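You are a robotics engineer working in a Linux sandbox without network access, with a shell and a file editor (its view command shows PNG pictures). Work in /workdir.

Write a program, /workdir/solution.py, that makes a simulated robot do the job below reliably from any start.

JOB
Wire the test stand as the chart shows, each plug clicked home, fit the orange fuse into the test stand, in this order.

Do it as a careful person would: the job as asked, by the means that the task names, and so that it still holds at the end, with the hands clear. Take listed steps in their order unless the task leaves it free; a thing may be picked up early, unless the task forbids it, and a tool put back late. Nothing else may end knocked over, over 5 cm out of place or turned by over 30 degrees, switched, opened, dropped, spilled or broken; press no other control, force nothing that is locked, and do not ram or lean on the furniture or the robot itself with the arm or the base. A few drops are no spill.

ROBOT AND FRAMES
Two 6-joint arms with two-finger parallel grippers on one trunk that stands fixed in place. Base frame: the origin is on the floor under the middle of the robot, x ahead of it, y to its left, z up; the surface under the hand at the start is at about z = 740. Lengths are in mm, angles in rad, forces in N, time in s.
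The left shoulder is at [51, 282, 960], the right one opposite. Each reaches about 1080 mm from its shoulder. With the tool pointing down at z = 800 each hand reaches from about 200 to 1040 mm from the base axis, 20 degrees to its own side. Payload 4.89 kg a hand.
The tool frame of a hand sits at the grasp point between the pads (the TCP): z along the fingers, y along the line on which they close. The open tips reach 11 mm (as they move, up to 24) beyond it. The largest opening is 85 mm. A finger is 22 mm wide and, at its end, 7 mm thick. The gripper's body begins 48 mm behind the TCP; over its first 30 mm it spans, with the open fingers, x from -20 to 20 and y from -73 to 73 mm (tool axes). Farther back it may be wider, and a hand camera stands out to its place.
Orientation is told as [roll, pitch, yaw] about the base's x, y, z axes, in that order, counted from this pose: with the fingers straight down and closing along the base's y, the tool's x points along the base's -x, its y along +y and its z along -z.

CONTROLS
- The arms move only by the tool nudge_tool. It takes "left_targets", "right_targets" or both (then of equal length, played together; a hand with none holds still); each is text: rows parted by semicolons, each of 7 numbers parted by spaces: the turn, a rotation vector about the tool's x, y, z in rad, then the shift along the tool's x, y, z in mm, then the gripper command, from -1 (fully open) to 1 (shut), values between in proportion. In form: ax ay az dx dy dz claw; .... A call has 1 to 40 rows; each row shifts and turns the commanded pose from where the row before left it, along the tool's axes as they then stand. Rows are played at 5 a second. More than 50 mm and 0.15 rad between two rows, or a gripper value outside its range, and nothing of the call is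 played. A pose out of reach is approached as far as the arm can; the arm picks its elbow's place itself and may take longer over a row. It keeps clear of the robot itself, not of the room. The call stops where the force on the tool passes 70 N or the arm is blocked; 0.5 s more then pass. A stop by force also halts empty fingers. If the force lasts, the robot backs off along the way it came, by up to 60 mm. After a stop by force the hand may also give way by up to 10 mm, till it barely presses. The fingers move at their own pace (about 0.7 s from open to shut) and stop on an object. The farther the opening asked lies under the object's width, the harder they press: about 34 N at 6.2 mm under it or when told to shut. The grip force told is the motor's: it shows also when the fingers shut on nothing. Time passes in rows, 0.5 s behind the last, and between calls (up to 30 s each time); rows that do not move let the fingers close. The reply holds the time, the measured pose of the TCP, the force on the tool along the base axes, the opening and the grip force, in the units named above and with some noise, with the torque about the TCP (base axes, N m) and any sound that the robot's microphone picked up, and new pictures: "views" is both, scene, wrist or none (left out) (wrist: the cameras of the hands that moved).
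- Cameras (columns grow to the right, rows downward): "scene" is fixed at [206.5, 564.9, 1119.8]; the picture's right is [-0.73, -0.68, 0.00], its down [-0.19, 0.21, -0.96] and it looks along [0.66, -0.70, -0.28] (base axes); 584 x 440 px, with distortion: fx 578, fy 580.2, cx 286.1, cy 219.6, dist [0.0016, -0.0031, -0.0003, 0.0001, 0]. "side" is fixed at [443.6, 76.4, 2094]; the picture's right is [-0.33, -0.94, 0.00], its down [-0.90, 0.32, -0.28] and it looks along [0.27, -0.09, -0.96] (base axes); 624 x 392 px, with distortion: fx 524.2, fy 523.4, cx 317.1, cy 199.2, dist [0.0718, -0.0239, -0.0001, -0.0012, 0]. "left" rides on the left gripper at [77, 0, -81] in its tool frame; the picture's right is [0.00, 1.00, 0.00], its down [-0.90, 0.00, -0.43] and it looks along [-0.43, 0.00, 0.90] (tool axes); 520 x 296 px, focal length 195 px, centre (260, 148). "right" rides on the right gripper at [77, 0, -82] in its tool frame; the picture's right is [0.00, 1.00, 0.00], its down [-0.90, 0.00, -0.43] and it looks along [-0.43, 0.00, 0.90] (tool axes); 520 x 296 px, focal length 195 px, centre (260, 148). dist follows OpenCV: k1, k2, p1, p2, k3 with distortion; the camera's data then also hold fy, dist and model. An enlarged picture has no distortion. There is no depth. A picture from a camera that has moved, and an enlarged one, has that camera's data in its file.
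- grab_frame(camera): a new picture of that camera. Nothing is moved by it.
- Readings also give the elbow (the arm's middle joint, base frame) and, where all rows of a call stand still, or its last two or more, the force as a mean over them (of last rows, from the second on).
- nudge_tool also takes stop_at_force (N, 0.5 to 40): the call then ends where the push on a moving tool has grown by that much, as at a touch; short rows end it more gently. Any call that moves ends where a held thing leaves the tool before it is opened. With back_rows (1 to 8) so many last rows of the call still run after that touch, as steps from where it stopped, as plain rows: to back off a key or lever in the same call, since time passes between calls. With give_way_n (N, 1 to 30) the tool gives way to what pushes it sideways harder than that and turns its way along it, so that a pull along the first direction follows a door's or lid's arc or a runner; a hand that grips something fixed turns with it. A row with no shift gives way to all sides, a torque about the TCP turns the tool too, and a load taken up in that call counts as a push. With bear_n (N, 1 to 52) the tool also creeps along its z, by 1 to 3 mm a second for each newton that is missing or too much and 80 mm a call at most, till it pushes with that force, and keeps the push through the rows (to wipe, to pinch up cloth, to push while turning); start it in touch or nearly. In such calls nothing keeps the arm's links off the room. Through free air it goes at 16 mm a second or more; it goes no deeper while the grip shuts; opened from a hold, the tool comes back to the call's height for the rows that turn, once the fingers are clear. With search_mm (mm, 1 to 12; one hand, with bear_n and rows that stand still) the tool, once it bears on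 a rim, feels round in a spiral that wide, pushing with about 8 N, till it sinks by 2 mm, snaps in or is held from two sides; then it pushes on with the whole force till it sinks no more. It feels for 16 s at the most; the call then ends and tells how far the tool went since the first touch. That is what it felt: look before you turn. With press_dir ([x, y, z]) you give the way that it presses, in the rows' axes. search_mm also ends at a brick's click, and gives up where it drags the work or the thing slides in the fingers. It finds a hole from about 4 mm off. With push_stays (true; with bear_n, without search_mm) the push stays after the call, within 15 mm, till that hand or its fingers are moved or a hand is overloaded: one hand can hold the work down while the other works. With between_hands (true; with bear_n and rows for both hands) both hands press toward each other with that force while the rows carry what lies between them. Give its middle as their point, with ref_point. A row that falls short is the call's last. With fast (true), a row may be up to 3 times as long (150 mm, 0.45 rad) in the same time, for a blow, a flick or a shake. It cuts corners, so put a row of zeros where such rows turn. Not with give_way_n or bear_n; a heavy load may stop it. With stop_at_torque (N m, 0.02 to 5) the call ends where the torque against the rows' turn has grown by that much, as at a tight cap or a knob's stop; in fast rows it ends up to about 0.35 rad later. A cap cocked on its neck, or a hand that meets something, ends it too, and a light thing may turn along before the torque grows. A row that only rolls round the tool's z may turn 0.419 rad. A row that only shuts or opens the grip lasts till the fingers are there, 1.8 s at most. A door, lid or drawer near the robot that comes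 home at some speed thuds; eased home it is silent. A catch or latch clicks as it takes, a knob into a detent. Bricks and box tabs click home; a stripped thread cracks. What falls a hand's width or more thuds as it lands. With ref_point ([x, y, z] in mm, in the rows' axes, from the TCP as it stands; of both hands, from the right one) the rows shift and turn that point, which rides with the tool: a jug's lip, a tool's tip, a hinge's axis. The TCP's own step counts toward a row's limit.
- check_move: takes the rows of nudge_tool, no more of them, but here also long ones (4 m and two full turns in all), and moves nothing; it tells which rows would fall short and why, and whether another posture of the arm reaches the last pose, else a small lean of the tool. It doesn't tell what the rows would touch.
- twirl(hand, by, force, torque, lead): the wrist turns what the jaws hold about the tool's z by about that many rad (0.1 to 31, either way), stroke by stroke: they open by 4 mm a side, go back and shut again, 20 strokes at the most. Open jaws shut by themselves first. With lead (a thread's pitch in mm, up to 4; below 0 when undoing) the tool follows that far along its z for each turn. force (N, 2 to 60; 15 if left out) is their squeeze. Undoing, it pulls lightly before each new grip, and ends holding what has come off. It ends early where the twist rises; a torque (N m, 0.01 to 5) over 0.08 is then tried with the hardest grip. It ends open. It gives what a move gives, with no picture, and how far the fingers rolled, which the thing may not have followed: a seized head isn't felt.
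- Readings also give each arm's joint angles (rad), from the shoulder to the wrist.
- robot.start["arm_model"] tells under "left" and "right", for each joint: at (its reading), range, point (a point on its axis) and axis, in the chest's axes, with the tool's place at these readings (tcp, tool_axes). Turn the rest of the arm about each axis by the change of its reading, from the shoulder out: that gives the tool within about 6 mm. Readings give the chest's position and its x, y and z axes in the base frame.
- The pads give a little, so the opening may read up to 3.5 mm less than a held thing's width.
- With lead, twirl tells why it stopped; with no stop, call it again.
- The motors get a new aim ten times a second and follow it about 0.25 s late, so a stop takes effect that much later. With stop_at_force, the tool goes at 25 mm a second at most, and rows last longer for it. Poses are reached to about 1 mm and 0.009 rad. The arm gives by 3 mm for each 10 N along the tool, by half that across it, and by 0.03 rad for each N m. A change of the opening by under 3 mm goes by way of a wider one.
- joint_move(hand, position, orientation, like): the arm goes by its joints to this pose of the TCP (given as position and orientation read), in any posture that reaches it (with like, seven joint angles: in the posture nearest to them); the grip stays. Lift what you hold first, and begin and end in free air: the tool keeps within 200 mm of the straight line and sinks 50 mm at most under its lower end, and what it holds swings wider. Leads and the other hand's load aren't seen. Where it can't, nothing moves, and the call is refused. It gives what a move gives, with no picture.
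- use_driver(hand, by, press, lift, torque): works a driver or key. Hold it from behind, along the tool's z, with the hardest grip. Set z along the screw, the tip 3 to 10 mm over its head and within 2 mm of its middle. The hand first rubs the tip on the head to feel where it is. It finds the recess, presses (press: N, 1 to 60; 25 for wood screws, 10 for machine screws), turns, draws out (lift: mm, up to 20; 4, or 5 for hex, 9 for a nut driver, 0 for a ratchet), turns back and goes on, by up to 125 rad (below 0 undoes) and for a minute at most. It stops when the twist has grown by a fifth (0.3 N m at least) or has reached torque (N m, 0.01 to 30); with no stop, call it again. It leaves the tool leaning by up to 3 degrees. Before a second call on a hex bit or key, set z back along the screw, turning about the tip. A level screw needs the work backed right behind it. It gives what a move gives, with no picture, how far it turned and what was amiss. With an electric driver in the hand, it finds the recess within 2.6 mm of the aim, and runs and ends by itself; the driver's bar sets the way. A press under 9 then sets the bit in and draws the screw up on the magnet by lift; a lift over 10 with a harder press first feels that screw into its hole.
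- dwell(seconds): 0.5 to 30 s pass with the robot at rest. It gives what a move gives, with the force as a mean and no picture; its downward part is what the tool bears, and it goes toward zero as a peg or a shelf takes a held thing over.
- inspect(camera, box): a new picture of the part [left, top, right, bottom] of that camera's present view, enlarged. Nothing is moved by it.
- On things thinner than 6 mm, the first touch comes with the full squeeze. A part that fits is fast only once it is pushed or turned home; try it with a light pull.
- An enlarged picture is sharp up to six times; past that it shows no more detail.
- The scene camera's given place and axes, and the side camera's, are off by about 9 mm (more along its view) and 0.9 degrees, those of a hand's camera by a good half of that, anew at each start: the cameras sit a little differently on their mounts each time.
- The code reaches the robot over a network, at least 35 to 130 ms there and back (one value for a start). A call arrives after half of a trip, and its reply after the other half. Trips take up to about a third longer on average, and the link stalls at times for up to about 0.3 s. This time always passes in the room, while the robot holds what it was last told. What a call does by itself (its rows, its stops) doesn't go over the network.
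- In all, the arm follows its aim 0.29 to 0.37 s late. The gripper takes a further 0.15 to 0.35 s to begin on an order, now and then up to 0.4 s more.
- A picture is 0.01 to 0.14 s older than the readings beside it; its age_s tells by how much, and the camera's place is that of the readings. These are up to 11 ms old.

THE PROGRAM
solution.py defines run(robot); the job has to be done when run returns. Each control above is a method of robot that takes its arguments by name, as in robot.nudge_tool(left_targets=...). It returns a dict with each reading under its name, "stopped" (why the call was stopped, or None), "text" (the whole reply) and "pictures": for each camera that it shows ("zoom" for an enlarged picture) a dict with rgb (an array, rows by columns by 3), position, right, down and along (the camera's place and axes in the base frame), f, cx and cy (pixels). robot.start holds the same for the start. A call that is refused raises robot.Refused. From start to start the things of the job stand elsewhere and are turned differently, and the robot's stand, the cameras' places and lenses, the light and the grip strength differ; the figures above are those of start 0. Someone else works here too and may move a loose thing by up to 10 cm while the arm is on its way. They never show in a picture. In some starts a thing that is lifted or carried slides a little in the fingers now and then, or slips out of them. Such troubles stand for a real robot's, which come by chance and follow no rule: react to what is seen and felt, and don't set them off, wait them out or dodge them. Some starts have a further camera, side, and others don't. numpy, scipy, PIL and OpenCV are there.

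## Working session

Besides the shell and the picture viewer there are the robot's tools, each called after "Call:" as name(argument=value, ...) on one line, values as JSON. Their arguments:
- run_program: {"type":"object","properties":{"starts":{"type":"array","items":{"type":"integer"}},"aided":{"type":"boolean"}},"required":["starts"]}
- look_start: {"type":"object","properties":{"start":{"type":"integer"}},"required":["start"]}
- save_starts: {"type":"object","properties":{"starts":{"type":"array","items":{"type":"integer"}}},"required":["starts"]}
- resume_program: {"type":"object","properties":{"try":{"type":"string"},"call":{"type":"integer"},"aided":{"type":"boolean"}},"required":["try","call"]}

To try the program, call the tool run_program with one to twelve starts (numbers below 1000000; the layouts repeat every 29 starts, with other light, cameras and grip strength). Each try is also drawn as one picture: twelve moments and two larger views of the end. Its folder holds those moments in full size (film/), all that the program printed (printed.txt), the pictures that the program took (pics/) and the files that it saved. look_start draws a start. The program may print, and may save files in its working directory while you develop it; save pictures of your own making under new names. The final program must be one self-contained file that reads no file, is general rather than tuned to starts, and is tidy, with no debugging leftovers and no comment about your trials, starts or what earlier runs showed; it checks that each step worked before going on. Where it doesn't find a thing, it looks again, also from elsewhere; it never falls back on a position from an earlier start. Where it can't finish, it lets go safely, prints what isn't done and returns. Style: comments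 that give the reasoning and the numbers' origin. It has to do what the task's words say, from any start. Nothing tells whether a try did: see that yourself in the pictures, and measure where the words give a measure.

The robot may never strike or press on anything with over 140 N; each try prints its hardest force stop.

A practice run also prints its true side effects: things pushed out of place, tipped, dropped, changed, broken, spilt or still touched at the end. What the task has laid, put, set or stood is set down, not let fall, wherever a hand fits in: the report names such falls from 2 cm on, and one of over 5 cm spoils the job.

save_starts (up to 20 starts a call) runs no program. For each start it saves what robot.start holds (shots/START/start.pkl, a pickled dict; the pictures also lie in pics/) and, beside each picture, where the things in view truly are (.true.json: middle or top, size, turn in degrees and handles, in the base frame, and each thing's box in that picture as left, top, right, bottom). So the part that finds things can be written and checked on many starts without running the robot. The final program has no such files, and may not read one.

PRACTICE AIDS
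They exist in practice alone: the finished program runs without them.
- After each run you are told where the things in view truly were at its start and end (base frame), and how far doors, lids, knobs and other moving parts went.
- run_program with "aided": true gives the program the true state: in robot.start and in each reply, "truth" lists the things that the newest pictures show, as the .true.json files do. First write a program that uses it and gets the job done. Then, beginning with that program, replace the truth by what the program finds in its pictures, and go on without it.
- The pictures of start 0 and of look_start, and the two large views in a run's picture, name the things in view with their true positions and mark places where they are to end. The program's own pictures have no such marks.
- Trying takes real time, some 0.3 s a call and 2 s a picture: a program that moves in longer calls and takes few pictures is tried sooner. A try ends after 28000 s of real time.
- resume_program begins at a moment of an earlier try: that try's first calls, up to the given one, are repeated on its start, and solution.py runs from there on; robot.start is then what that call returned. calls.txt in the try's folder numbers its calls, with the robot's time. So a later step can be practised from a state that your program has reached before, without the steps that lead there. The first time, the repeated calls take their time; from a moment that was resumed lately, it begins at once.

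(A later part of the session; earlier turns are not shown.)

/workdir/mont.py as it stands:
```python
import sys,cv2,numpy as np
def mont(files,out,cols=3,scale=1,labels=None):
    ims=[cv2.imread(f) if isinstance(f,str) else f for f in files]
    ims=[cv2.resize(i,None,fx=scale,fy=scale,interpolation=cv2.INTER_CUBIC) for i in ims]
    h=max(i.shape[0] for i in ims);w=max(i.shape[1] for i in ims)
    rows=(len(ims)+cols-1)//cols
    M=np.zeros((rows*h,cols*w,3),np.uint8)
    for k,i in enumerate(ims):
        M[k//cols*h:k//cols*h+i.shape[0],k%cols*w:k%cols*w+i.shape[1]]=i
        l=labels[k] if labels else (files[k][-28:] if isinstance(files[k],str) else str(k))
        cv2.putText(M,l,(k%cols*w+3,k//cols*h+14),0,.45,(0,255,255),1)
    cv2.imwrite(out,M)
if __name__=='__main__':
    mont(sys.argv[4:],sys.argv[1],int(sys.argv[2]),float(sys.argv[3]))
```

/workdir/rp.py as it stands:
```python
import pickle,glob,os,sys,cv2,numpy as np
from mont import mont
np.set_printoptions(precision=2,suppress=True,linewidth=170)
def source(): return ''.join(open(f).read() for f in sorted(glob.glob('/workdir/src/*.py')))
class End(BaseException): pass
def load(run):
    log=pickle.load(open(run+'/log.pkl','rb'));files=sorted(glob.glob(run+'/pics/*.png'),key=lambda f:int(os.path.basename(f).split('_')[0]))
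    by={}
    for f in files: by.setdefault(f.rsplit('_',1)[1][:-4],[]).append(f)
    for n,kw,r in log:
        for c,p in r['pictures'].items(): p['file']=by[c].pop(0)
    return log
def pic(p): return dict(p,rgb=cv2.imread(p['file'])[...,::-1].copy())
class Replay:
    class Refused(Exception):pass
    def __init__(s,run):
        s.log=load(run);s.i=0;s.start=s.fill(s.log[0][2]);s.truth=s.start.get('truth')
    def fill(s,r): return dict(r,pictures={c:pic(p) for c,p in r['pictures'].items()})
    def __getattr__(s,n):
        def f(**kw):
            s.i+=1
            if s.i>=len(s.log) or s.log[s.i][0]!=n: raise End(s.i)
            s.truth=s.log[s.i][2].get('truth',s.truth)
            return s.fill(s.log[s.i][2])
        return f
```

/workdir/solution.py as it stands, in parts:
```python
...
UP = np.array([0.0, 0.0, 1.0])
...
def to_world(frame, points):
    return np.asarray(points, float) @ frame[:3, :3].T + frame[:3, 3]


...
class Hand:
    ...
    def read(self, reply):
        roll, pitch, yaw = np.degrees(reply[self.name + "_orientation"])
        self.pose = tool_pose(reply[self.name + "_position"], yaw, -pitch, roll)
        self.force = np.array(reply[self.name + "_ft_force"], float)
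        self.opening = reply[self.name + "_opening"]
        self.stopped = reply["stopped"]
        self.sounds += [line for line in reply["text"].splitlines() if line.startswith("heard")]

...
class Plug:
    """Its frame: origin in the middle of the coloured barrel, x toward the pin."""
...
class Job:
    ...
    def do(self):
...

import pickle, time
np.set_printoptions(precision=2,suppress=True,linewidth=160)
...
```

Call:
run_program(starts=[0,5,16], aided=true)

```text
start 0: the program ran to its end; ended at 761 s after 408 calls; force stops 0; side effects: none; picture: runs/009_start0/film.png
truly, at the start (base frame, mm): red patch lead middle [750.0, -165.0, 743.0]; red patch plug middle [764.0, -57.0, 746.0], turned 158.0 degrees; red patch plug middle [802.0, -69.0, 746.0], turned -13.0 degrees; blue patch lead middle [791.0, 89.0, 743.0]; blue patch plug middle [747.0, 190.0, 746.0], turned 18.0 degrees; blue patch plug middle [786.0, 199.0, 746.0], turned -169.0 degrees; yellow patch lead middle [817.0, -361.0, 743.0]; yellow patch plug middle [765.0, -266.0, 746.0], turned 180.0 degrees; yellow patch plug middle [803.0, -253.0, 746.0], turned -171.0 degrees; test stand middle [916.0, -76.0, 790.0], turned -90.0 degrees; orange fuse middle [863.0, 244.0, 753.0], turned 174.0 degrees; fuse board middle [868.0, 284.0, 748.0], turned -87.0 degrees
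truly, at the end (base frame, mm): red patch lead middle [742.0, 4.0, 760.0]; red patch plug middle [841.0, 84.0, 782.0], turned -89.0 degrees; red patch plug middle [842.0, -70.0, 782.0], turned 78.0 degrees; blue patch lead middle [751.0, -82.0, 775.0]; blue patch plug middle [844.0, -112.0, 782.0], turned -90.0 degrees; blue patch plug middle [844.0, -14.0, 782.0], turned 90.0 degrees; yellow patch lead middle [727.0, -189.0, 753.0]; yellow patch plug middle [842.0, -154.0, 782.0], turned 53.0 degrees; yellow patch plug middle [822.0, -240.0, 747.0], turned 86.0 degrees; test stand middle [916.0, -76.0, 790.0], turned -90.0 degrees; fuse board middle [868.0, 284.0, 748.0], turned -87.0 degrees; orange fuse middle [742.0, 421.0, 745.0], turned 44.0 degrees
array([-66.6, 219.3,   6.5]), array([79.7,  0. ,  0. ])))]
track left 4 [-0.56  1.32 -0.1 ]
examine blue plug (array([-66.7, 219.3,   6.5]), array([79.1,  0. , -0. ])) 0.88 [-1.   0.7 -0.4]
track right 4 [ 0.74 -1.21  0.13]
examine blue plug (array([-66.1, 219.5,   6.5]), array([78.9,  0. , -0. ])) 0.91 [-0.1 -0.5 -0.4]
examine blue plug (array([-67. , 220.7,   6.5]), array([79.1,  0. , -0. ])) 0.92 [-1.   0.7 -0.4]
aside left 3.0426096050082956 [  0. -15.   0.] 26.0 (array([-144.7,  191.2,    6.5]), array([0., 0., 0.]))
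hover (array([-67.3, 220.8,   6.5]), array([79.1,  0. , -0. ])) 1.0
down [-0.49 -0.12  0.43] None [-0.5  0.6  0.3]
grip 12.6 [ 0.7 -0.5  1.3]
hold grip 12.6 [-0.1  0.8  0.6]
options [('SERVO', (array([-144.8,  184.2,    6.5]), array([49.7,  0. ,  0. ])))]
track left 4 [-0.75  1.03 -0.15]
examine blue plug (array([-143.5,  183.5,    6.5]), array([46.7, -0. , -0. ])) 0.9 [-1.2  0.3  0.6]
plan left 6.0 [ 0. 15.  0.] [-7.24  0.   20.64] 26
hover (array([-144.3,  183.4,    6.5]), array([46.4, -0. , -0. ])) 0.88
down [ 0.06 -0.66 -0.29] None [ 0.3 -0.3 -0.5]
grip 13.1 [-0.8  0.7 -0.3]
hold grip 13.1 [-0.5 -0.3 -0.4]
hold before 13.1 [-1.  -0.3 -0.3]
ready [-16.53  -0.57   0.12] [ 0.5 -0.3  0.3] None ['heard: snap']
pushed [-0.   -0.37  0.18] [-12.9    1.44   2.4 ] None ['heard: snap']
hold in 13.1 [-1.   0.1 -0.6]
pulled [ 0.07 -0.34 -0.02] [ 2.59 -1.91 -0.8 ] None ['heard: snap']
back [ 0.09 -0.24  0.05] [-2.5  -0.79  0.5 ] None ['heard: snap']
options [('MOTOR', (array([ -89.5, -191.1,    6.5]), array([109.8,   0. ,   0. ]))), ('IN', (array([ -51.5, -178.2,    6.5]), array([109.8,   0. ,   0. ])))]
track right 2 [ 0.43 -1.03  0.1 ]
examine yellow plug (array([ -91.4, -187.6,    6.5]), array([107.5,   0. ,  -0. ])) 0.89 [ 0.5 -0.5  0.6]
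plan right 0.7 [ 0. 25.  0.] [-14.19   0.    21.01] 18.5
hover (array([ -91.7, -187.5,    6.5]), array([107.8,   0. ,   0. ])) 0.88
down [0.33 0.26 0.51] None [-0.5 -0.1  0. ]
grip 13.4 [-0.3  0.3 -0.1]
hold grip 13.4 [-0.  -0.5 -0.4]
hold before 12.7 [-1.3  0.1 -0.2]
ready [-12.9    0.6    1.12] [-0.4 -0.4  0.7] None ['heard: snap', 'heard: pop']
pushed [-0.45  0.44 -0.75] [-12.9   -0.24   2.  ] None ['heard: snap']
hold in 12.7 [-0.4 -0.2 -0.5]
pulled [-0.53  0.28 -0.9 ] [ 1.61  1.49 -0.6 ] None ['heard: snap']
back [-0.55  0.32 -0.78] [-4.3   0.22 -0.5 ] None ['heard: snap']
options [('IN', (array([ -34.3, -162.5,    6.5]), array([-0.3,  0. ,  0. ])))]
Not done: the test stand was not found.
real 1147 cpu 77

start 5: the program ran to its end; ended at 491 s after 286 calls; force stops 0; side effects: none; picture: runs/009_start5/film.png
truly, at the start (base frame, mm): red patch lead middle [696.0, -30.0, 743.0]; red patch plug middle [720.0, 77.0, 746.0], turned 153.0 degrees; red patch plug middle [756.0, 61.0, 746.0], turned -18.0 degrees; blue patch lead middle [730.0, 246.0, 743.0]; blue patch plug middle [776.0, 346.0, 746.0], turned -30.0 degrees; blue patch plug middle [809.0, 323.0, 746.0], turned 143.0 degrees; yellow patch lead middle [781.0, -284.0, 743.0]; yellow patch plug middle [747.0, -181.0, 746.0], turned 165.0 degrees; yellow patch plug middle [786.0, -176.0, 746.0], turned 180.0 degrees; test stand middle [904.0, 8.0, 790.0], turned -95.0 degrees; orange fuse middle [866.0, 383.0, 745.0], turned -124.0 degrees
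truly, at the end (base frame, mm): red patch lead middle [737.0, 106.0, 762.0]; red patch plug middle [844.0, 174.0, 782.0], turned 68.0 degrees; red patch plug middle [831.0, 21.0, 782.0], turned 82.0 degrees; blue patch lead middle [728.0, 35.0, 762.0]; blue patch plug middle [838.0, 76.0, 782.0], turned -94.0 degrees; blue patch plug middle [829.0, -21.0, 782.0], turned 78.0 degrees; yellow patch lead middle [699.0, -70.0, 753.0]; yellow patch plug middle [823.0, -63.0, 782.0], turned 25.0 degrees; yellow patch plug middle [778.0, -131.0, 747.0], turned 80.0 degrees; test stand middle [904.0, 8.0, 790.0], turned -95.0 degrees; fuse board middle [938.0, 344.0, 748.0], turned -78.0 degrees; orange fuse middle [802.0, 473.0, 745.0], turned -163.0 degrees
16.76   0.38  -0.49] [ 0.99  0.19 -0.3 ] None ['heard: snap']
pushed [-1.47  0.57 -0.12] [-0.81  1.23 -0.6 ] stopped in row 14 (left hand): the force on the tool changed by as much as was asked; the commanded pose now lies on the row's line, as far along as the tool got ['heard: snap']
hold in 12.9 [-1.2  0.3 -0.4]
pulled [-1.44  0.55 -0.38] [ 3.15  0.67 -2.4 ] None ['heard: snap']
back [-1.46  0.55 -0.28] [ 0.28  0.23 -2.5 ] None ['heard: snap']
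options [('MOTOR', (array([ -80. , -203.1,    6.5]), array([94.9,  0. ,  0. ]))), ('IN', (array([ -41.6, -193.7,    6.5]), array([94.9,  0. ,  0. ])))]
track right 2 [-0.55  1.25 -0.21]
examine yellow plug (array([ -79.7, -200.8,    6.5]), array([102.4,   0. ,   0. ])) 0.9 [-0.   0.3  0.1]
plan right -1.6 [ 0. 30.  0.] [-19.06   0.    20.89] 22
hover (array([ -80.2, -200.6,    6.5]), array([102.7,   0. ,   0. ])) 0.88
down [-0.55  0.75 -0.35] None [-0.1 -0.7 -0.8]
grip 13.0 [-0.1  0.1  0.3]
hold grip 13.0 [-0.3  0.4 -0.9]
hold before 13.0 [ 0.8 -0.1 -0.7]
ready [-13.5    0.3   -0.85] [-0.3  -0.03  0.1 ] None []
pushed [ 0.81 -0.16 -0.2 ] [-10.37  -3.04   0.3 ] None ['heard: snap']
hold in 13.0 [ 1.2  0.5 -0.5]
pulled [ 0.82 -0.19 -0.33] [ 0.76 -0.63 -0.5 ] None ['heard: snap']
back [ 0.79 -0.14 -0.25] [-3.58 -1.53  1.  ] None ['heard: snap']
Setback: the yellow plug did not go home.
options [('MOTOR', (array([-106.4,  -72.5,    6.5]), array([5.2, 0. , 0. ]))), ('IN', (array([ -53.4, -148. ,    6.5]), array([-4.8,  0. ,  0. ])))]
track right 2 [ 0.41  0.24 -0.08]
examine yellow plug (array([-105.9,  -73. ,    6.5]), array([ 5.,  0., -0.])) 0.95 [0.6 0.3 0.1]
plan right 6.0 [ 0. 15.  0.] [-7.24  0.   20.64] 26
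hover (array([-105.9,  -73. ,    6.5]), array([ 5.1,  0. , -0. ])) 0.87
down [ 0.12  0.35 -0.06] None [-0.7  0.8  0.4]
grip 12.8 [-0.2  0.2  0.3]
hold grip 12.8 [ 0.6 -0.3 -0.9]
hold before 12.8 [-0.3 -0.2 -0.5]
ready [-12.65   0.51  -0.61] [-0.46 -0.44  0.7 ] None ['heard: snap', 'heard: pop']
pushed [-0.24 -0.6  -0.16] [-1.76 -0.56  0.3 ] stopped in row 12 (right hand): the force on the tool changed by as much as was asked; the commanded pose now lies on the row's line, as far along as the tool got ['heard: snap']
hold in 12.8 [ 0.5  0.4 -0.4]
pulled [-0.33 -0.66 -0.29] [ 5.23 -1.23 -2.7 ] None ['heard: snap']
back [-0.26 -0.61 -0.3 ] [ 0.95 -2.72 -0.3 ] None ['heard: snap']
options [('IN', (array([ -53.3, -149.1,    6.5]), array([-4.8,  0. ,  0. ])))]
Not done: the test stand was not found.
real 805 cpu 39

start 16: the program ran to its end; ended at 561 s after 327 calls; force stops 0; side effects: ts red lead a is still touched; picture: runs/009_start16/film.png
truly, at the start (base frame, mm): red patch lead middle [737.0, -130.0, 743.0]; red patch plug middle [723.0, -22.0, 746.0], turned 172.0 degrees; red patch plug middle [763.0, -24.0, 746.0], turned 1.0 degrees; blue patch lead middle [831.0, 178.0, 743.0]; blue patch plug middle [745.0, 248.0, 746.0], turned -141.0 degrees; blue patch plug middle [776.0, 273.0, 746.0], turned -146.0 degrees; yellow patch lead middle [765.0, -441.0, 743.0]; yellow patch plug middle [739.0, -335.0, 746.0], turned 161.0 degrees; yellow patch plug middle [779.0, -333.0, 746.0], turned 175.0 degrees; test stand middle [889.0, -97.0, 790.0], turned -92.0 degrees; orange fuse middle [717.0, 309.0, 745.0], turned 84.0 degrees
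truly, at the end (base frame, mm): red patch lead middle [705.0, -15.0, 762.0]; red patch plug middle [795.0, 66.0, 782.0], turned -91.0 degrees; red patch plug middle [815.0, -90.0, 782.0], turned -91.0 degrees; blue patch lead middle [831.0, 178.0, 743.0]; blue patch plug middle [745.0, 248.0, 747.0], turned -143.0 degrees; blue patch plug middle [776.0, 273.0, 747.0], turned -143.0 degrees; yellow patch lead middle [765.0, -441.0, 743.0]; yellow patch plug middle [739.0, -335.0, 746.0], turned 161.0 degrees; yellow patch plug middle [779.0, -333.0, 746.0], turned 175.0 degrees; test stand middle [889.0, -98.0, 790.0], turned -91.0 degrees; fuse board middle [906.0, 262.0, 748.0], turned -94.0 degrees; wiring chart middle [1076.0, -70.0, 873.0], turned -88.0 degrees; orange fuse middle [725.0, 401.0, 745.0], turned 89.0 degrees
ray([44.9,  0. , -0. ])) 0.88 [-1.   0.2 -0.5]
plan left 6.0 [ 0. 15.  0.] [-7.24  0.   20.64] 26
hover (array([-108.1,  164. ,    6.5]), array([44.4, -0. , -0. ])) 0.89
down [0.72 0.02 0.05] None [-0.6  0.1 -0.4]
grip 12.8 [-0.8  0.4  0.4]
hold grip 12.8 [-0.9 -1.   0.5]
hold before 12.8 [-0.9  0.4  0.4]
ready [-12.53   0.88  -1.22] [ 0.6   0.02 -0.7 ] None []
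pushed [ 0.57 -0.16  0.42] [-11.76   1.75   2.7 ] None ['heard: snap']
hold in 12.8 [-0.6 -0.2  0.5]
pulled [ 0.12 -0.34  0.38] [-1.8  -0.05 -1.  ] None ['heard: snap']
back [ 0.22 -0.3   0.38] [-3.17 -1.09 -0.6 ] None ['heard: snap']
Setback: the red plug did not go home.
options [('OUT', (array([-108.1,  163.3,    6.5]), array([41.7,  0. ,  0. ])))]
track left 4 [-0.1  -0.08  0.03]
examine red plug (array([-107.4,  164.3,    6.5]), array([43.4, -0. , -0. ])) 0.9 [-1.4  0.2 -0.5]
plan left 6.0 [ 0. 15.  0.] [-7.24  0.   20.64] 26
hover (array([-107.4,  163.9,    6.5]), array([43.1, -0. , -0. ])) 0.87
down [ 1.02  0.91 -1.17] None [-0.5  0.2  0.8]
grip 12.9 [-0.4  0.4  0.6]
hold grip 12.9 [-0.9 -0.6 -0.5]
hold before 12.9 [-1.3 -0.4 -0.3]
ready [-14.06   0.9   -2.31] [-0.22  0.79 -1.  ] None ['heard: snap', 'heard: pop']
pushed [ 0.62 -0.3  -0.61] [-13.85   1.5    2.4 ] None ['heard: snap']
hold in 12.9 [-1.7  0.6 -0.5]
pulled [ 0.09 -0.59 -0.61] [-0.27 -1.21 -0.7 ] None ['heard: snap']
back [ 0.14 -0.49 -0.62] [-2.26 -1.37 -0.1 ] None ['heard: snap']
Setback: the red plug did not go home.
options [('OUT', (array([-111.1,  166.2,    6.5]), array([41.7,  0. ,  0. ])))]
track left 4 [ 0.26 -0.17 -0.04]
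examine red plug (array([-110.4,  167. ,    6.5]), array([44.3, -0. , -0. ])) 0.89 [-0.9 -0.1 -0.5]
plan left 6.0 [ 0. 15.  0.] [-7.24  0.   20.64] 26
hover (array([-110.6,  166.8,    6.5]), array([43.9, -0. , -0. ])) 0.87
down [ 0.06  1.01 -0.29] None [0.3 0.5 0.6]
grip 12.8 [0.3 0.2 0.3]
hold grip 12.8 [-0.8 -0.5  0.5]
hold before 12.8 [-1.6 -0.1 -0.2]
ready [-13.31   1.32  -0.1 ] [-0.11  0.2   0.3 ] None ['heard: snap', 'heard: pop']
pushed [ 0.26 -0.34  0.77] [-3.47 -1.    0.2 ] stopped in row 12 (left hand): the force on the tool changed by as much as was asked; the commanded pose now lies on the row's line, as far along as the tool got ['heard: snap']
hold in 12.8 [-0.7  0.4 -0.1]
pulled [ 0.03 -0.3   0.7 ] [ 0.18 -2.8  -0.3 ] None ['heard: snap']
back [ 0.05 -0.27  0.67] [-2.18 -0.67  0.1 ] None ['heard: snap']
Setback: the red plug did not go home.
Not done: a step kept failing.
real 909 cpu 45
```

```bash
cd /workdir; grep -v -E '^(hold|hover|down|back|ready|track)' runs/009_start0/printed.txt | cut -c1-170 | sed 's/array//g' | head -70
```

```text
examine orange fuse (([  8.3, 325. ,  12.9]), ([-96.5,  -3.1,  -1.7])) 0.88 [-0.9  1.4  0.2]
aside left -0.23904252012447405 [  0. -15.   0.] 42.0 (([-110. ,  495. ,    4.8]), ([135. ,   1.6,   0. ]))
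grip 29.1 [-0.1  1.1  0. ]
options [('OUT', (([-90.8,  18.9,   6.5]), ([69.8,  0. ,  0. ]))), ('POWER', (([-52.9,   6.8,   6.5]), ([69.8,  0. ,  0. ])))]
examine red plug (([-91.9,  21.2,   6.5]), ([72.,  0., -0.])) 0.88 [-0.4 -0.8  0.6]
plan right 1.7 [ 0. 15.  0.] [-7.24  0.   20.64] 18.5
grip 12.7 [-0.2  0.7  0.3]
pushed [-0.38  0.54 -0.28] [-12.09   1.46   0.  ] None ['heard: snap']
pulled [-0.38  0.44 -0.51] [ 1.32  4.19 -1.9 ] None ['heard: snap']
Setback: the red plug did not go home.
options [('POWER', (([-44.6,  36.8,   6.5]), ([-20.3,   0. ,   0. ]))), ('OUT', (([-111. ,  160.2,    6.5]), ([-0.3,  0. ,  0. ])))]
examine red plug (([-43.8,  35. ,   6.5]), ([-18.6,  -0. ,   0. ])) 0.93 [-0.6  1.1 -0.4]
plan left 6.0 [ 0. 15.  0.] [-7.24  0.   20.64] 26
grip 12.6 [ 0.5 -0.5  0.1]
pushed [-0.4  -0.78  0.32] [-9.9   0.73  1.7 ] None ['heard: snap']
pulled [-0.47 -0.74  0.1 ] [ 2.49 -2.81 -0.1 ] None ['heard: snap']
options [('OUT', (([-108.9,  150. ,    6.5]), ([39.8,  0. ,  0. ])))]
examine red plug (([-108.1,  150.6,    6.5]), ([41.5,  0. , -0. ])) 0.86 [-0.2  1.4 -0.4]
plan left -0.3 [ 0. 30.  0.] [-19.06   0.    22.39] 26
grip 12.7 [ 0.5 -0.5 -0.4]
pushed [ 0.7  -0.8  -0.27] [-9.4   1.43 -0.7 ] None ['heard: snap']
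pulled [ 0.75 -0.72 -0.16] [ 3.   -0.11 -3.6 ] None ['heard: snap']
options [('SIGNAL', (([-67.1, 272.9,   6.5]), ([99.8,  0. ,  0. ]))), ('SERVO', (([-106.1,  264. ,    6.5]), ([99.8,  0. ,  0. ])))]
examine blue plug (([-68.5, 274.9,   6.5]), ([102.9,   0. ,  -0. ])) 0.93 [-0.1  0.4  0.6]
examine blue plug (([-67.7, 275.2,   6.5]), ([102.6,   0. ,  -0. ])) 0.9 [ 0.5 -0.8  0.6]
examine blue plug (([-106.6,  266.3,    6.5]), ([103.3,   0. ,  -0. ])) 0.91 [ 0.5 -0.8 -0.4]
examine blue plug (([-107.4,  266.1,    6.5]), ([103.4,   0. ,  -0. ])) 0.91 [-0.1  0.6 -0.4]
plan left -2.1 [ 0. 25.  0.] [-17.19   0.    21.01] 26
grip 12.7 [-0.2 -0.5 -0.7]
pushed [-0.17 -0.57 -0.14] [-11.    -0.07  -1.2 ] None ['heard: snap']
pulled [-0.16 -0.55 -0.07] [ 0.99 -3.   -3.6 ] None ['heard: snap']
Setback: the blue plug did not go home.
options [('SIGNAL', (([-105. ,   73.1,    6.5]), ([-20.2,   0. ,   0. ]))), ('SERVO', (([-89.5, 232.1,   6.5]), ([69.8,  0. ,  0. ])))]
examine blue plug (([-105. ,   72.5,    8.5]), ([-23.4,  10.2,  -0.3])) 0.88 [-0.9  0.6  0.4]
plan left 6.0 [ 0. 15.  0.] [-7.24  0.   20.64] 26
grip 13.0 [-0.4  0.1 -0.4]
pushed [-0.63 -0.86 -0.01] [-12.4    0.84   0.1 ] None ['heard: snap']
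pulled [-0.64 -0.62 -0.31] [ 2.29 -2.41 -0.8 ] None ['heard: snap']
options [('SERVO', (([-70.6, 222.7,   6.5]), ([79.8,  0. ,  0. ])))]
examine blue plug (([-71. , 222.4,   6.5]), ([80.5,  0. , -0. ])) 0.91 [-1.1 -0.1 -0.4]
examine blue plug (([-70.8, 222.6,   6.5]), ([80.3,  0. , -0. ])) 0.89 [-0.5 -1.2 -0.4]
examine blue plug (([-71.4, 223.7,   6.5]), ([80.3,  0. ,  0. ])) 0.89 [-1.1 -0.1 -0.4]
aside left -2.6539639033577713 [180.  28.   0.] 26.0 (([-144.8,  193.6,    6.5]), ([40.,  0.,  0.]))
grip 0.0 [0.5 1.1 0.1]
Setback: the fingers did not close on the blue plug alone.
options [('SERVO', (([-68.1, 220.1,   6.5]), ([79.7,  0. ,  0. ])))]
examine blue plug (([-68.4, 220.2,   6.5]), ([77.5,  0. ,  0. ])) 0.91 [-0.3  0.6 -0.4]
examine blue plug (([-67.4, 220.7,   6.5]), ([77.3,  0. , -0. ])) 0.9 [ 0.5 -0.4 -0.4]
examine blue plug (([-68.1, 221.8,   6.5]), ([77.4,  0. , -0. ])) 0.92 [-0.2  0.8 -0.4]
aside left 0.9029304613194965 [180.  28.   0.] 26.0 (([-144.7,  191.7,    6.5]), ([40.,  0.,  0.]))
grip 0.0 [1.2 3.9 9.2]
Setback: the fingers did not close on the blue plug alone.
options [('SERVO', (([-66.6, 219.3,   6.5]), ([79.7,  0. ,  0. ])))]
examine blue plug (([-66.7, 219.3,   6.5]), ([79.1,  0. , -0. ])) 0.88 [-1.   0.7 -0.4]
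examine blue plug (([-66.1, 219.5,   6.5]), ([78.9,  0. , -0. ])) 0.91 [-0.1 -0.5 -0.4]
examine blue plug (([-67. , 220.7,   6.5]), ([79.1,  0. , -0. ])) 0.92 [-1.   0.7 -0.4]
aside left 3.0426096050082956 [  0. -15.   0.] 26.0 (([-144.7,  191.2,    6.5]), ([0., 0., 0.]))
grip 12.6 [ 0.7 -0.5  1.3]
options [('SERVO', (([-144.8,  184.2,    6.5]), ([49.7,  0. ,  0. ])))]
examine blue plug (([-143.5,  183.5,    6.5]), ([46.7, -0. , -0. ])) 0.9 [-1.2  0.3  0.6]
plan left 6.0 [ 0. 15.  0.] [-7.24  0.   20.64] 26
grip 13.1 [-0.8  0.7 -0.3]
pushed [-0.   -0.37  0.18] [-12.9    1.44   2.4 ] None ['heard: snap']
pulled [ 0.07 -0.34 -0.02] [ 2.59 -1.91 -0.8 ] None ['heard: snap']
options [('MOTOR', (([ -89.5, -191.1,    6.5]), ([109.8,   0. ,   0. ]))), ('IN', (([ -51.5, -178.2,    6.5]), ([109.8,   0. ,   0. ])))]
examine yellow plug (([ -91.4, -187.6,    6.5]), ([107.5,   0. ,  -0. ])) 0.89 [ 0.5 -0.5  0.6]
plan right 0.7 [ 0. 25.  0.] [-14.19   0.    21.01] 18.5
grip 13.4 [-0.3  0.3 -0.1]
pushed [-0.45  0.44 -0.75] [-12.9   -0.24   2.  ] None ['heard: snap']
pulled [-0.53  0.28 -0.9 ] [ 1.61  1.49 -0.6 ] None ['heard: snap']
```

View /workdir/runs/009_start0/film.png

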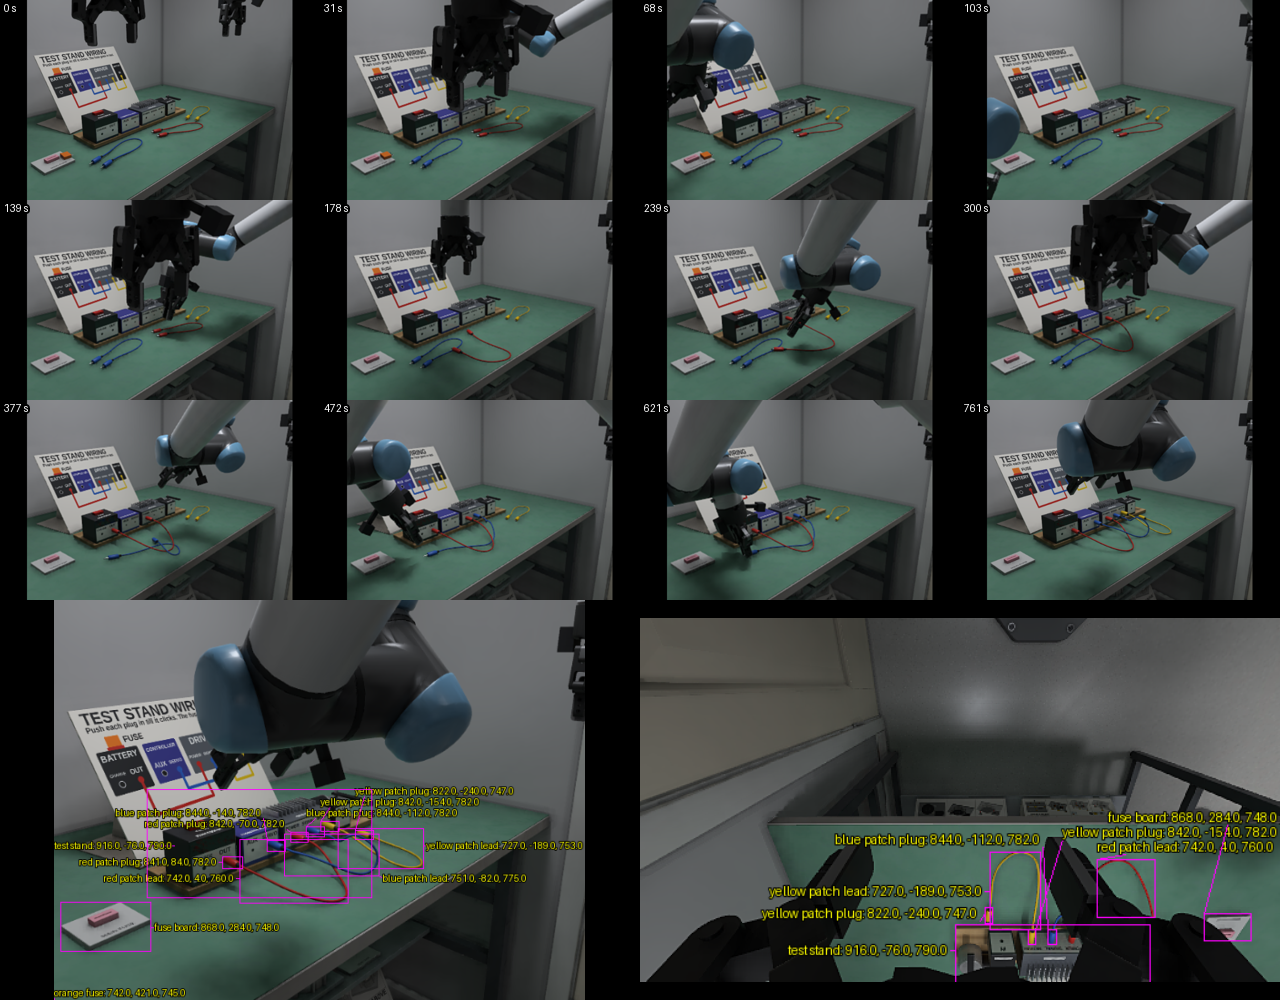

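```bash
cd /workdir && cat > t8.py <<'E'
from rp import *
run=sys.argv[1];want=[int(a) for a in sys.argv[2:]]
src=open(run+'/solution.py').read();exec(src[:src.index('import pickle, time')])
def debug(*a):pass
R=Replay(run);J=Job(R);E=[]
_ob=obstacles
def obstacles(views,solids,middle,table):
    E.append(dict(views=views,solids=solids,middle=middle,table=table));return _ob(views,solids,middle,table)
_ex=Job.examine
def ex(s,hand,thing,rough):
    f,l=_ex(s,hand,thing,rough);E[-1].update(frame=f,loose=l,name=thing.name,stand=s.stand,hand=hand.name,socket=getattr(thing,'socket',None));return f,l
Job.examine=ex
try:J.do()
except (End,GiveUp) as e:print('end',e)
ims=[]
for i in want:
    e=E[i];v=e['views'][0];ims.append(np.clip(v.rgb[...,::-1]*1.3,0,255).astype(np.uint8))
    im=np.zeros((296,520,3),np.uint8);P=e['loose']-e['frame'][:3,3]*(1,1,0)-UP*e['table'];P=P[np.argsort(P[:,2])]
    col=cv2.applyColorMap((P[:,2]*4.2).astype(np.uint8),cv2.COLORMAP_JET)[:,0]
    for p,c in zip(P,col): cv2.circle(im,(int(260+2*p[1]),int(148+2*p[0])),1,c.tolist(),-1)
    for p in to_world(e['frame'],Plug.shape)-e['frame'][:3,3]: cv2.circle(im,(int(260+2*p[1]),int(148+2*p[0])),0,(255,255,255),-1)
    ims.append(im)
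mont(ims,'v/m.png',4,.9,[str(i) for i in want for _ in(0,1)])
print([(i,e['name']) for i,e in enumerate(E)])
E
python3 t8.py runs/009_start0 0 1 4 6 9 20
```

```text
Traceback (most recent call last):
  File "/workdir/t8.py", line 5, in <module>
    R=Replay(run);J=Job(R);E=[]
  File "/workdir/rp.py", line 17, in __init__
    s.log=load(run);s.i=0;s.start=s.fill(s.log[0][2]);s.truth=s.start.get('truth')
          ~~~~^^^^^
  File "/workdir/rp.py", line 7, in load
    log=pickle.load(open(run+'/log.pkl','rb'));files=sorted(glob.glob(run+'/pics/*.png'),key=lambda f:int(os.path.basename(f).split('_')[0]))
                         ~~~^~~~~~~~~~~
TypeError: unsupported operand type(s) for +: 'function' and 'str'
```

View /workdir/v/m.png

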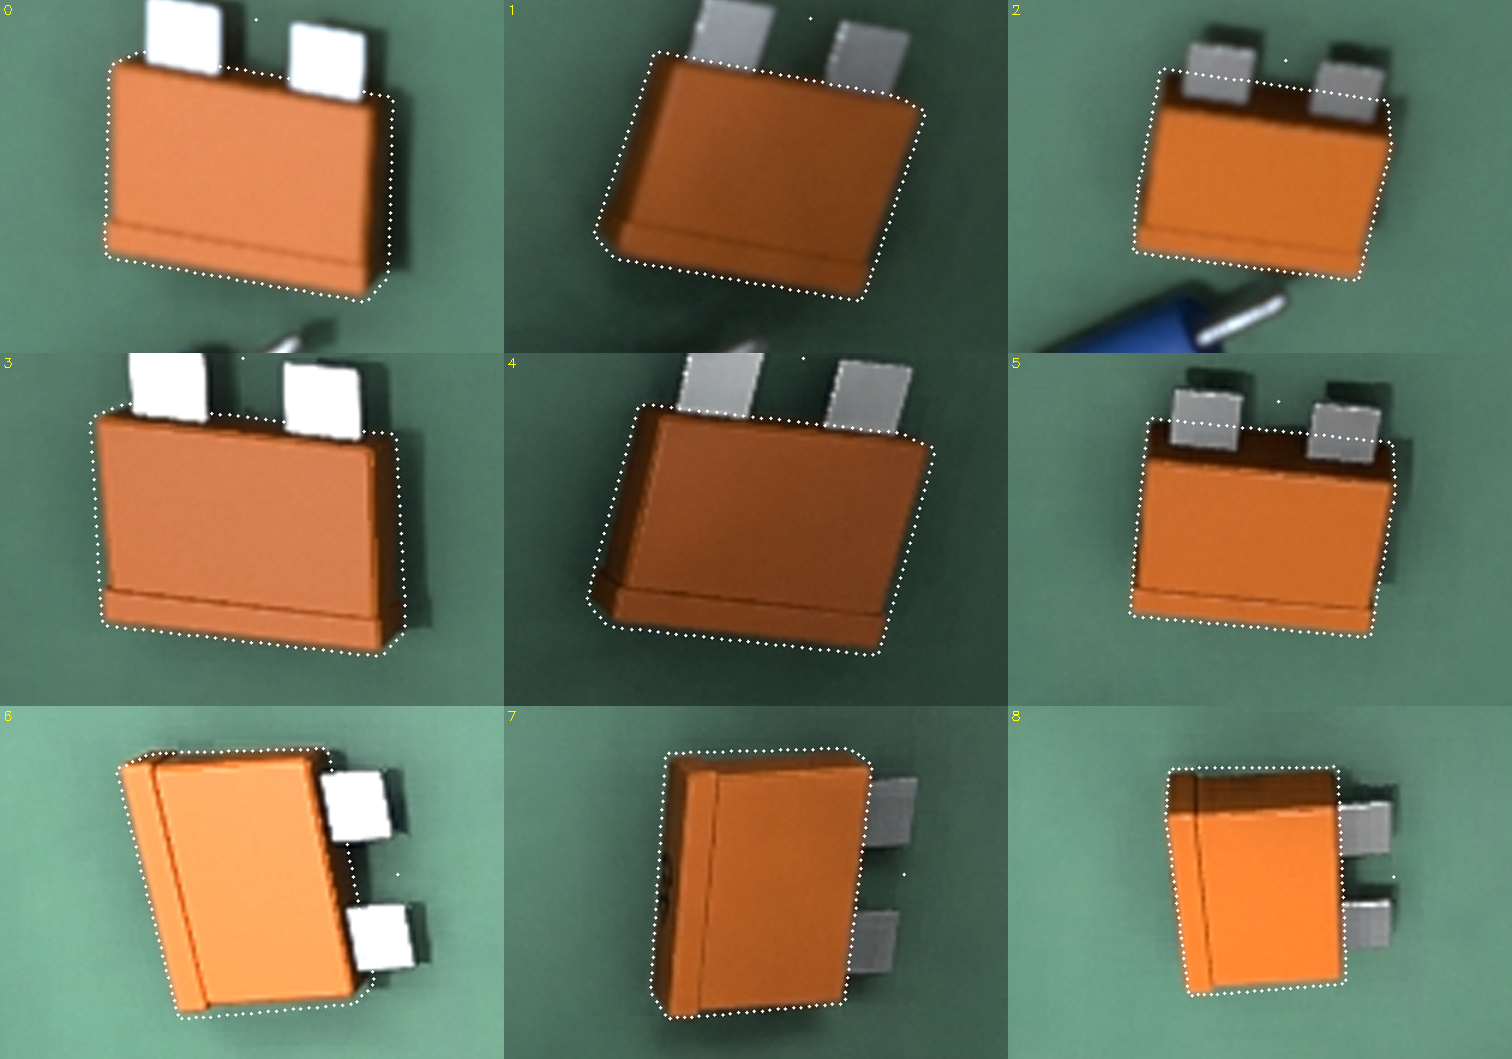

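```bash
cd /workdir && sed -i 's/^run=sys/RUN=sys/; s/open(run+/open(RUN+/; s/Replay(run)/Replay(RUN)/' t8.py && python3 t8.py runs/009_start0 0 1 4 6 9 20 && echo ok
```

```text
Setback: the red plug did not go home.
Setback: the blue plug did not go home.
Setback: the fingers did not close on the blue plug alone.
Setback: the fingers did not close on the blue plug alone.
end the test stand was not foundTraceback (most recent call last):
  File "/workdir/t8.py", line 17, in <module>
    e=E[i];v=e['views'][0];ims.append(np.clip(v.rgb[...,::-1]*1.3,0,255).astype(np.uint8))
      ~^^^
IndexError: list index out of range
```

```bash
cd /workdir && python3 t8.py runs/009_start0 0 1 4 6 9 19 | tail -1
```

```text
[(0, 'orange fuse'), (1, 'red plug'), (2, 'red plug'), (3, 'red plug'), (4, 'blue plug'), (5, 'blue plug'), (6, 'blue plug'), (7, 'blue plug'), (8, 'blue plug'), (9, 'blue plug'), (10, 'blue plug'), (11, 'blue plug'), (12, 'blue plug'), (13, 'blue plug'), (14, 'blue plug'), (15, 'blue plug'), (16, 'blue plug'), (17, 'blue plug'), (18, 'blue plug'), (19, 'yellow plug')]
```

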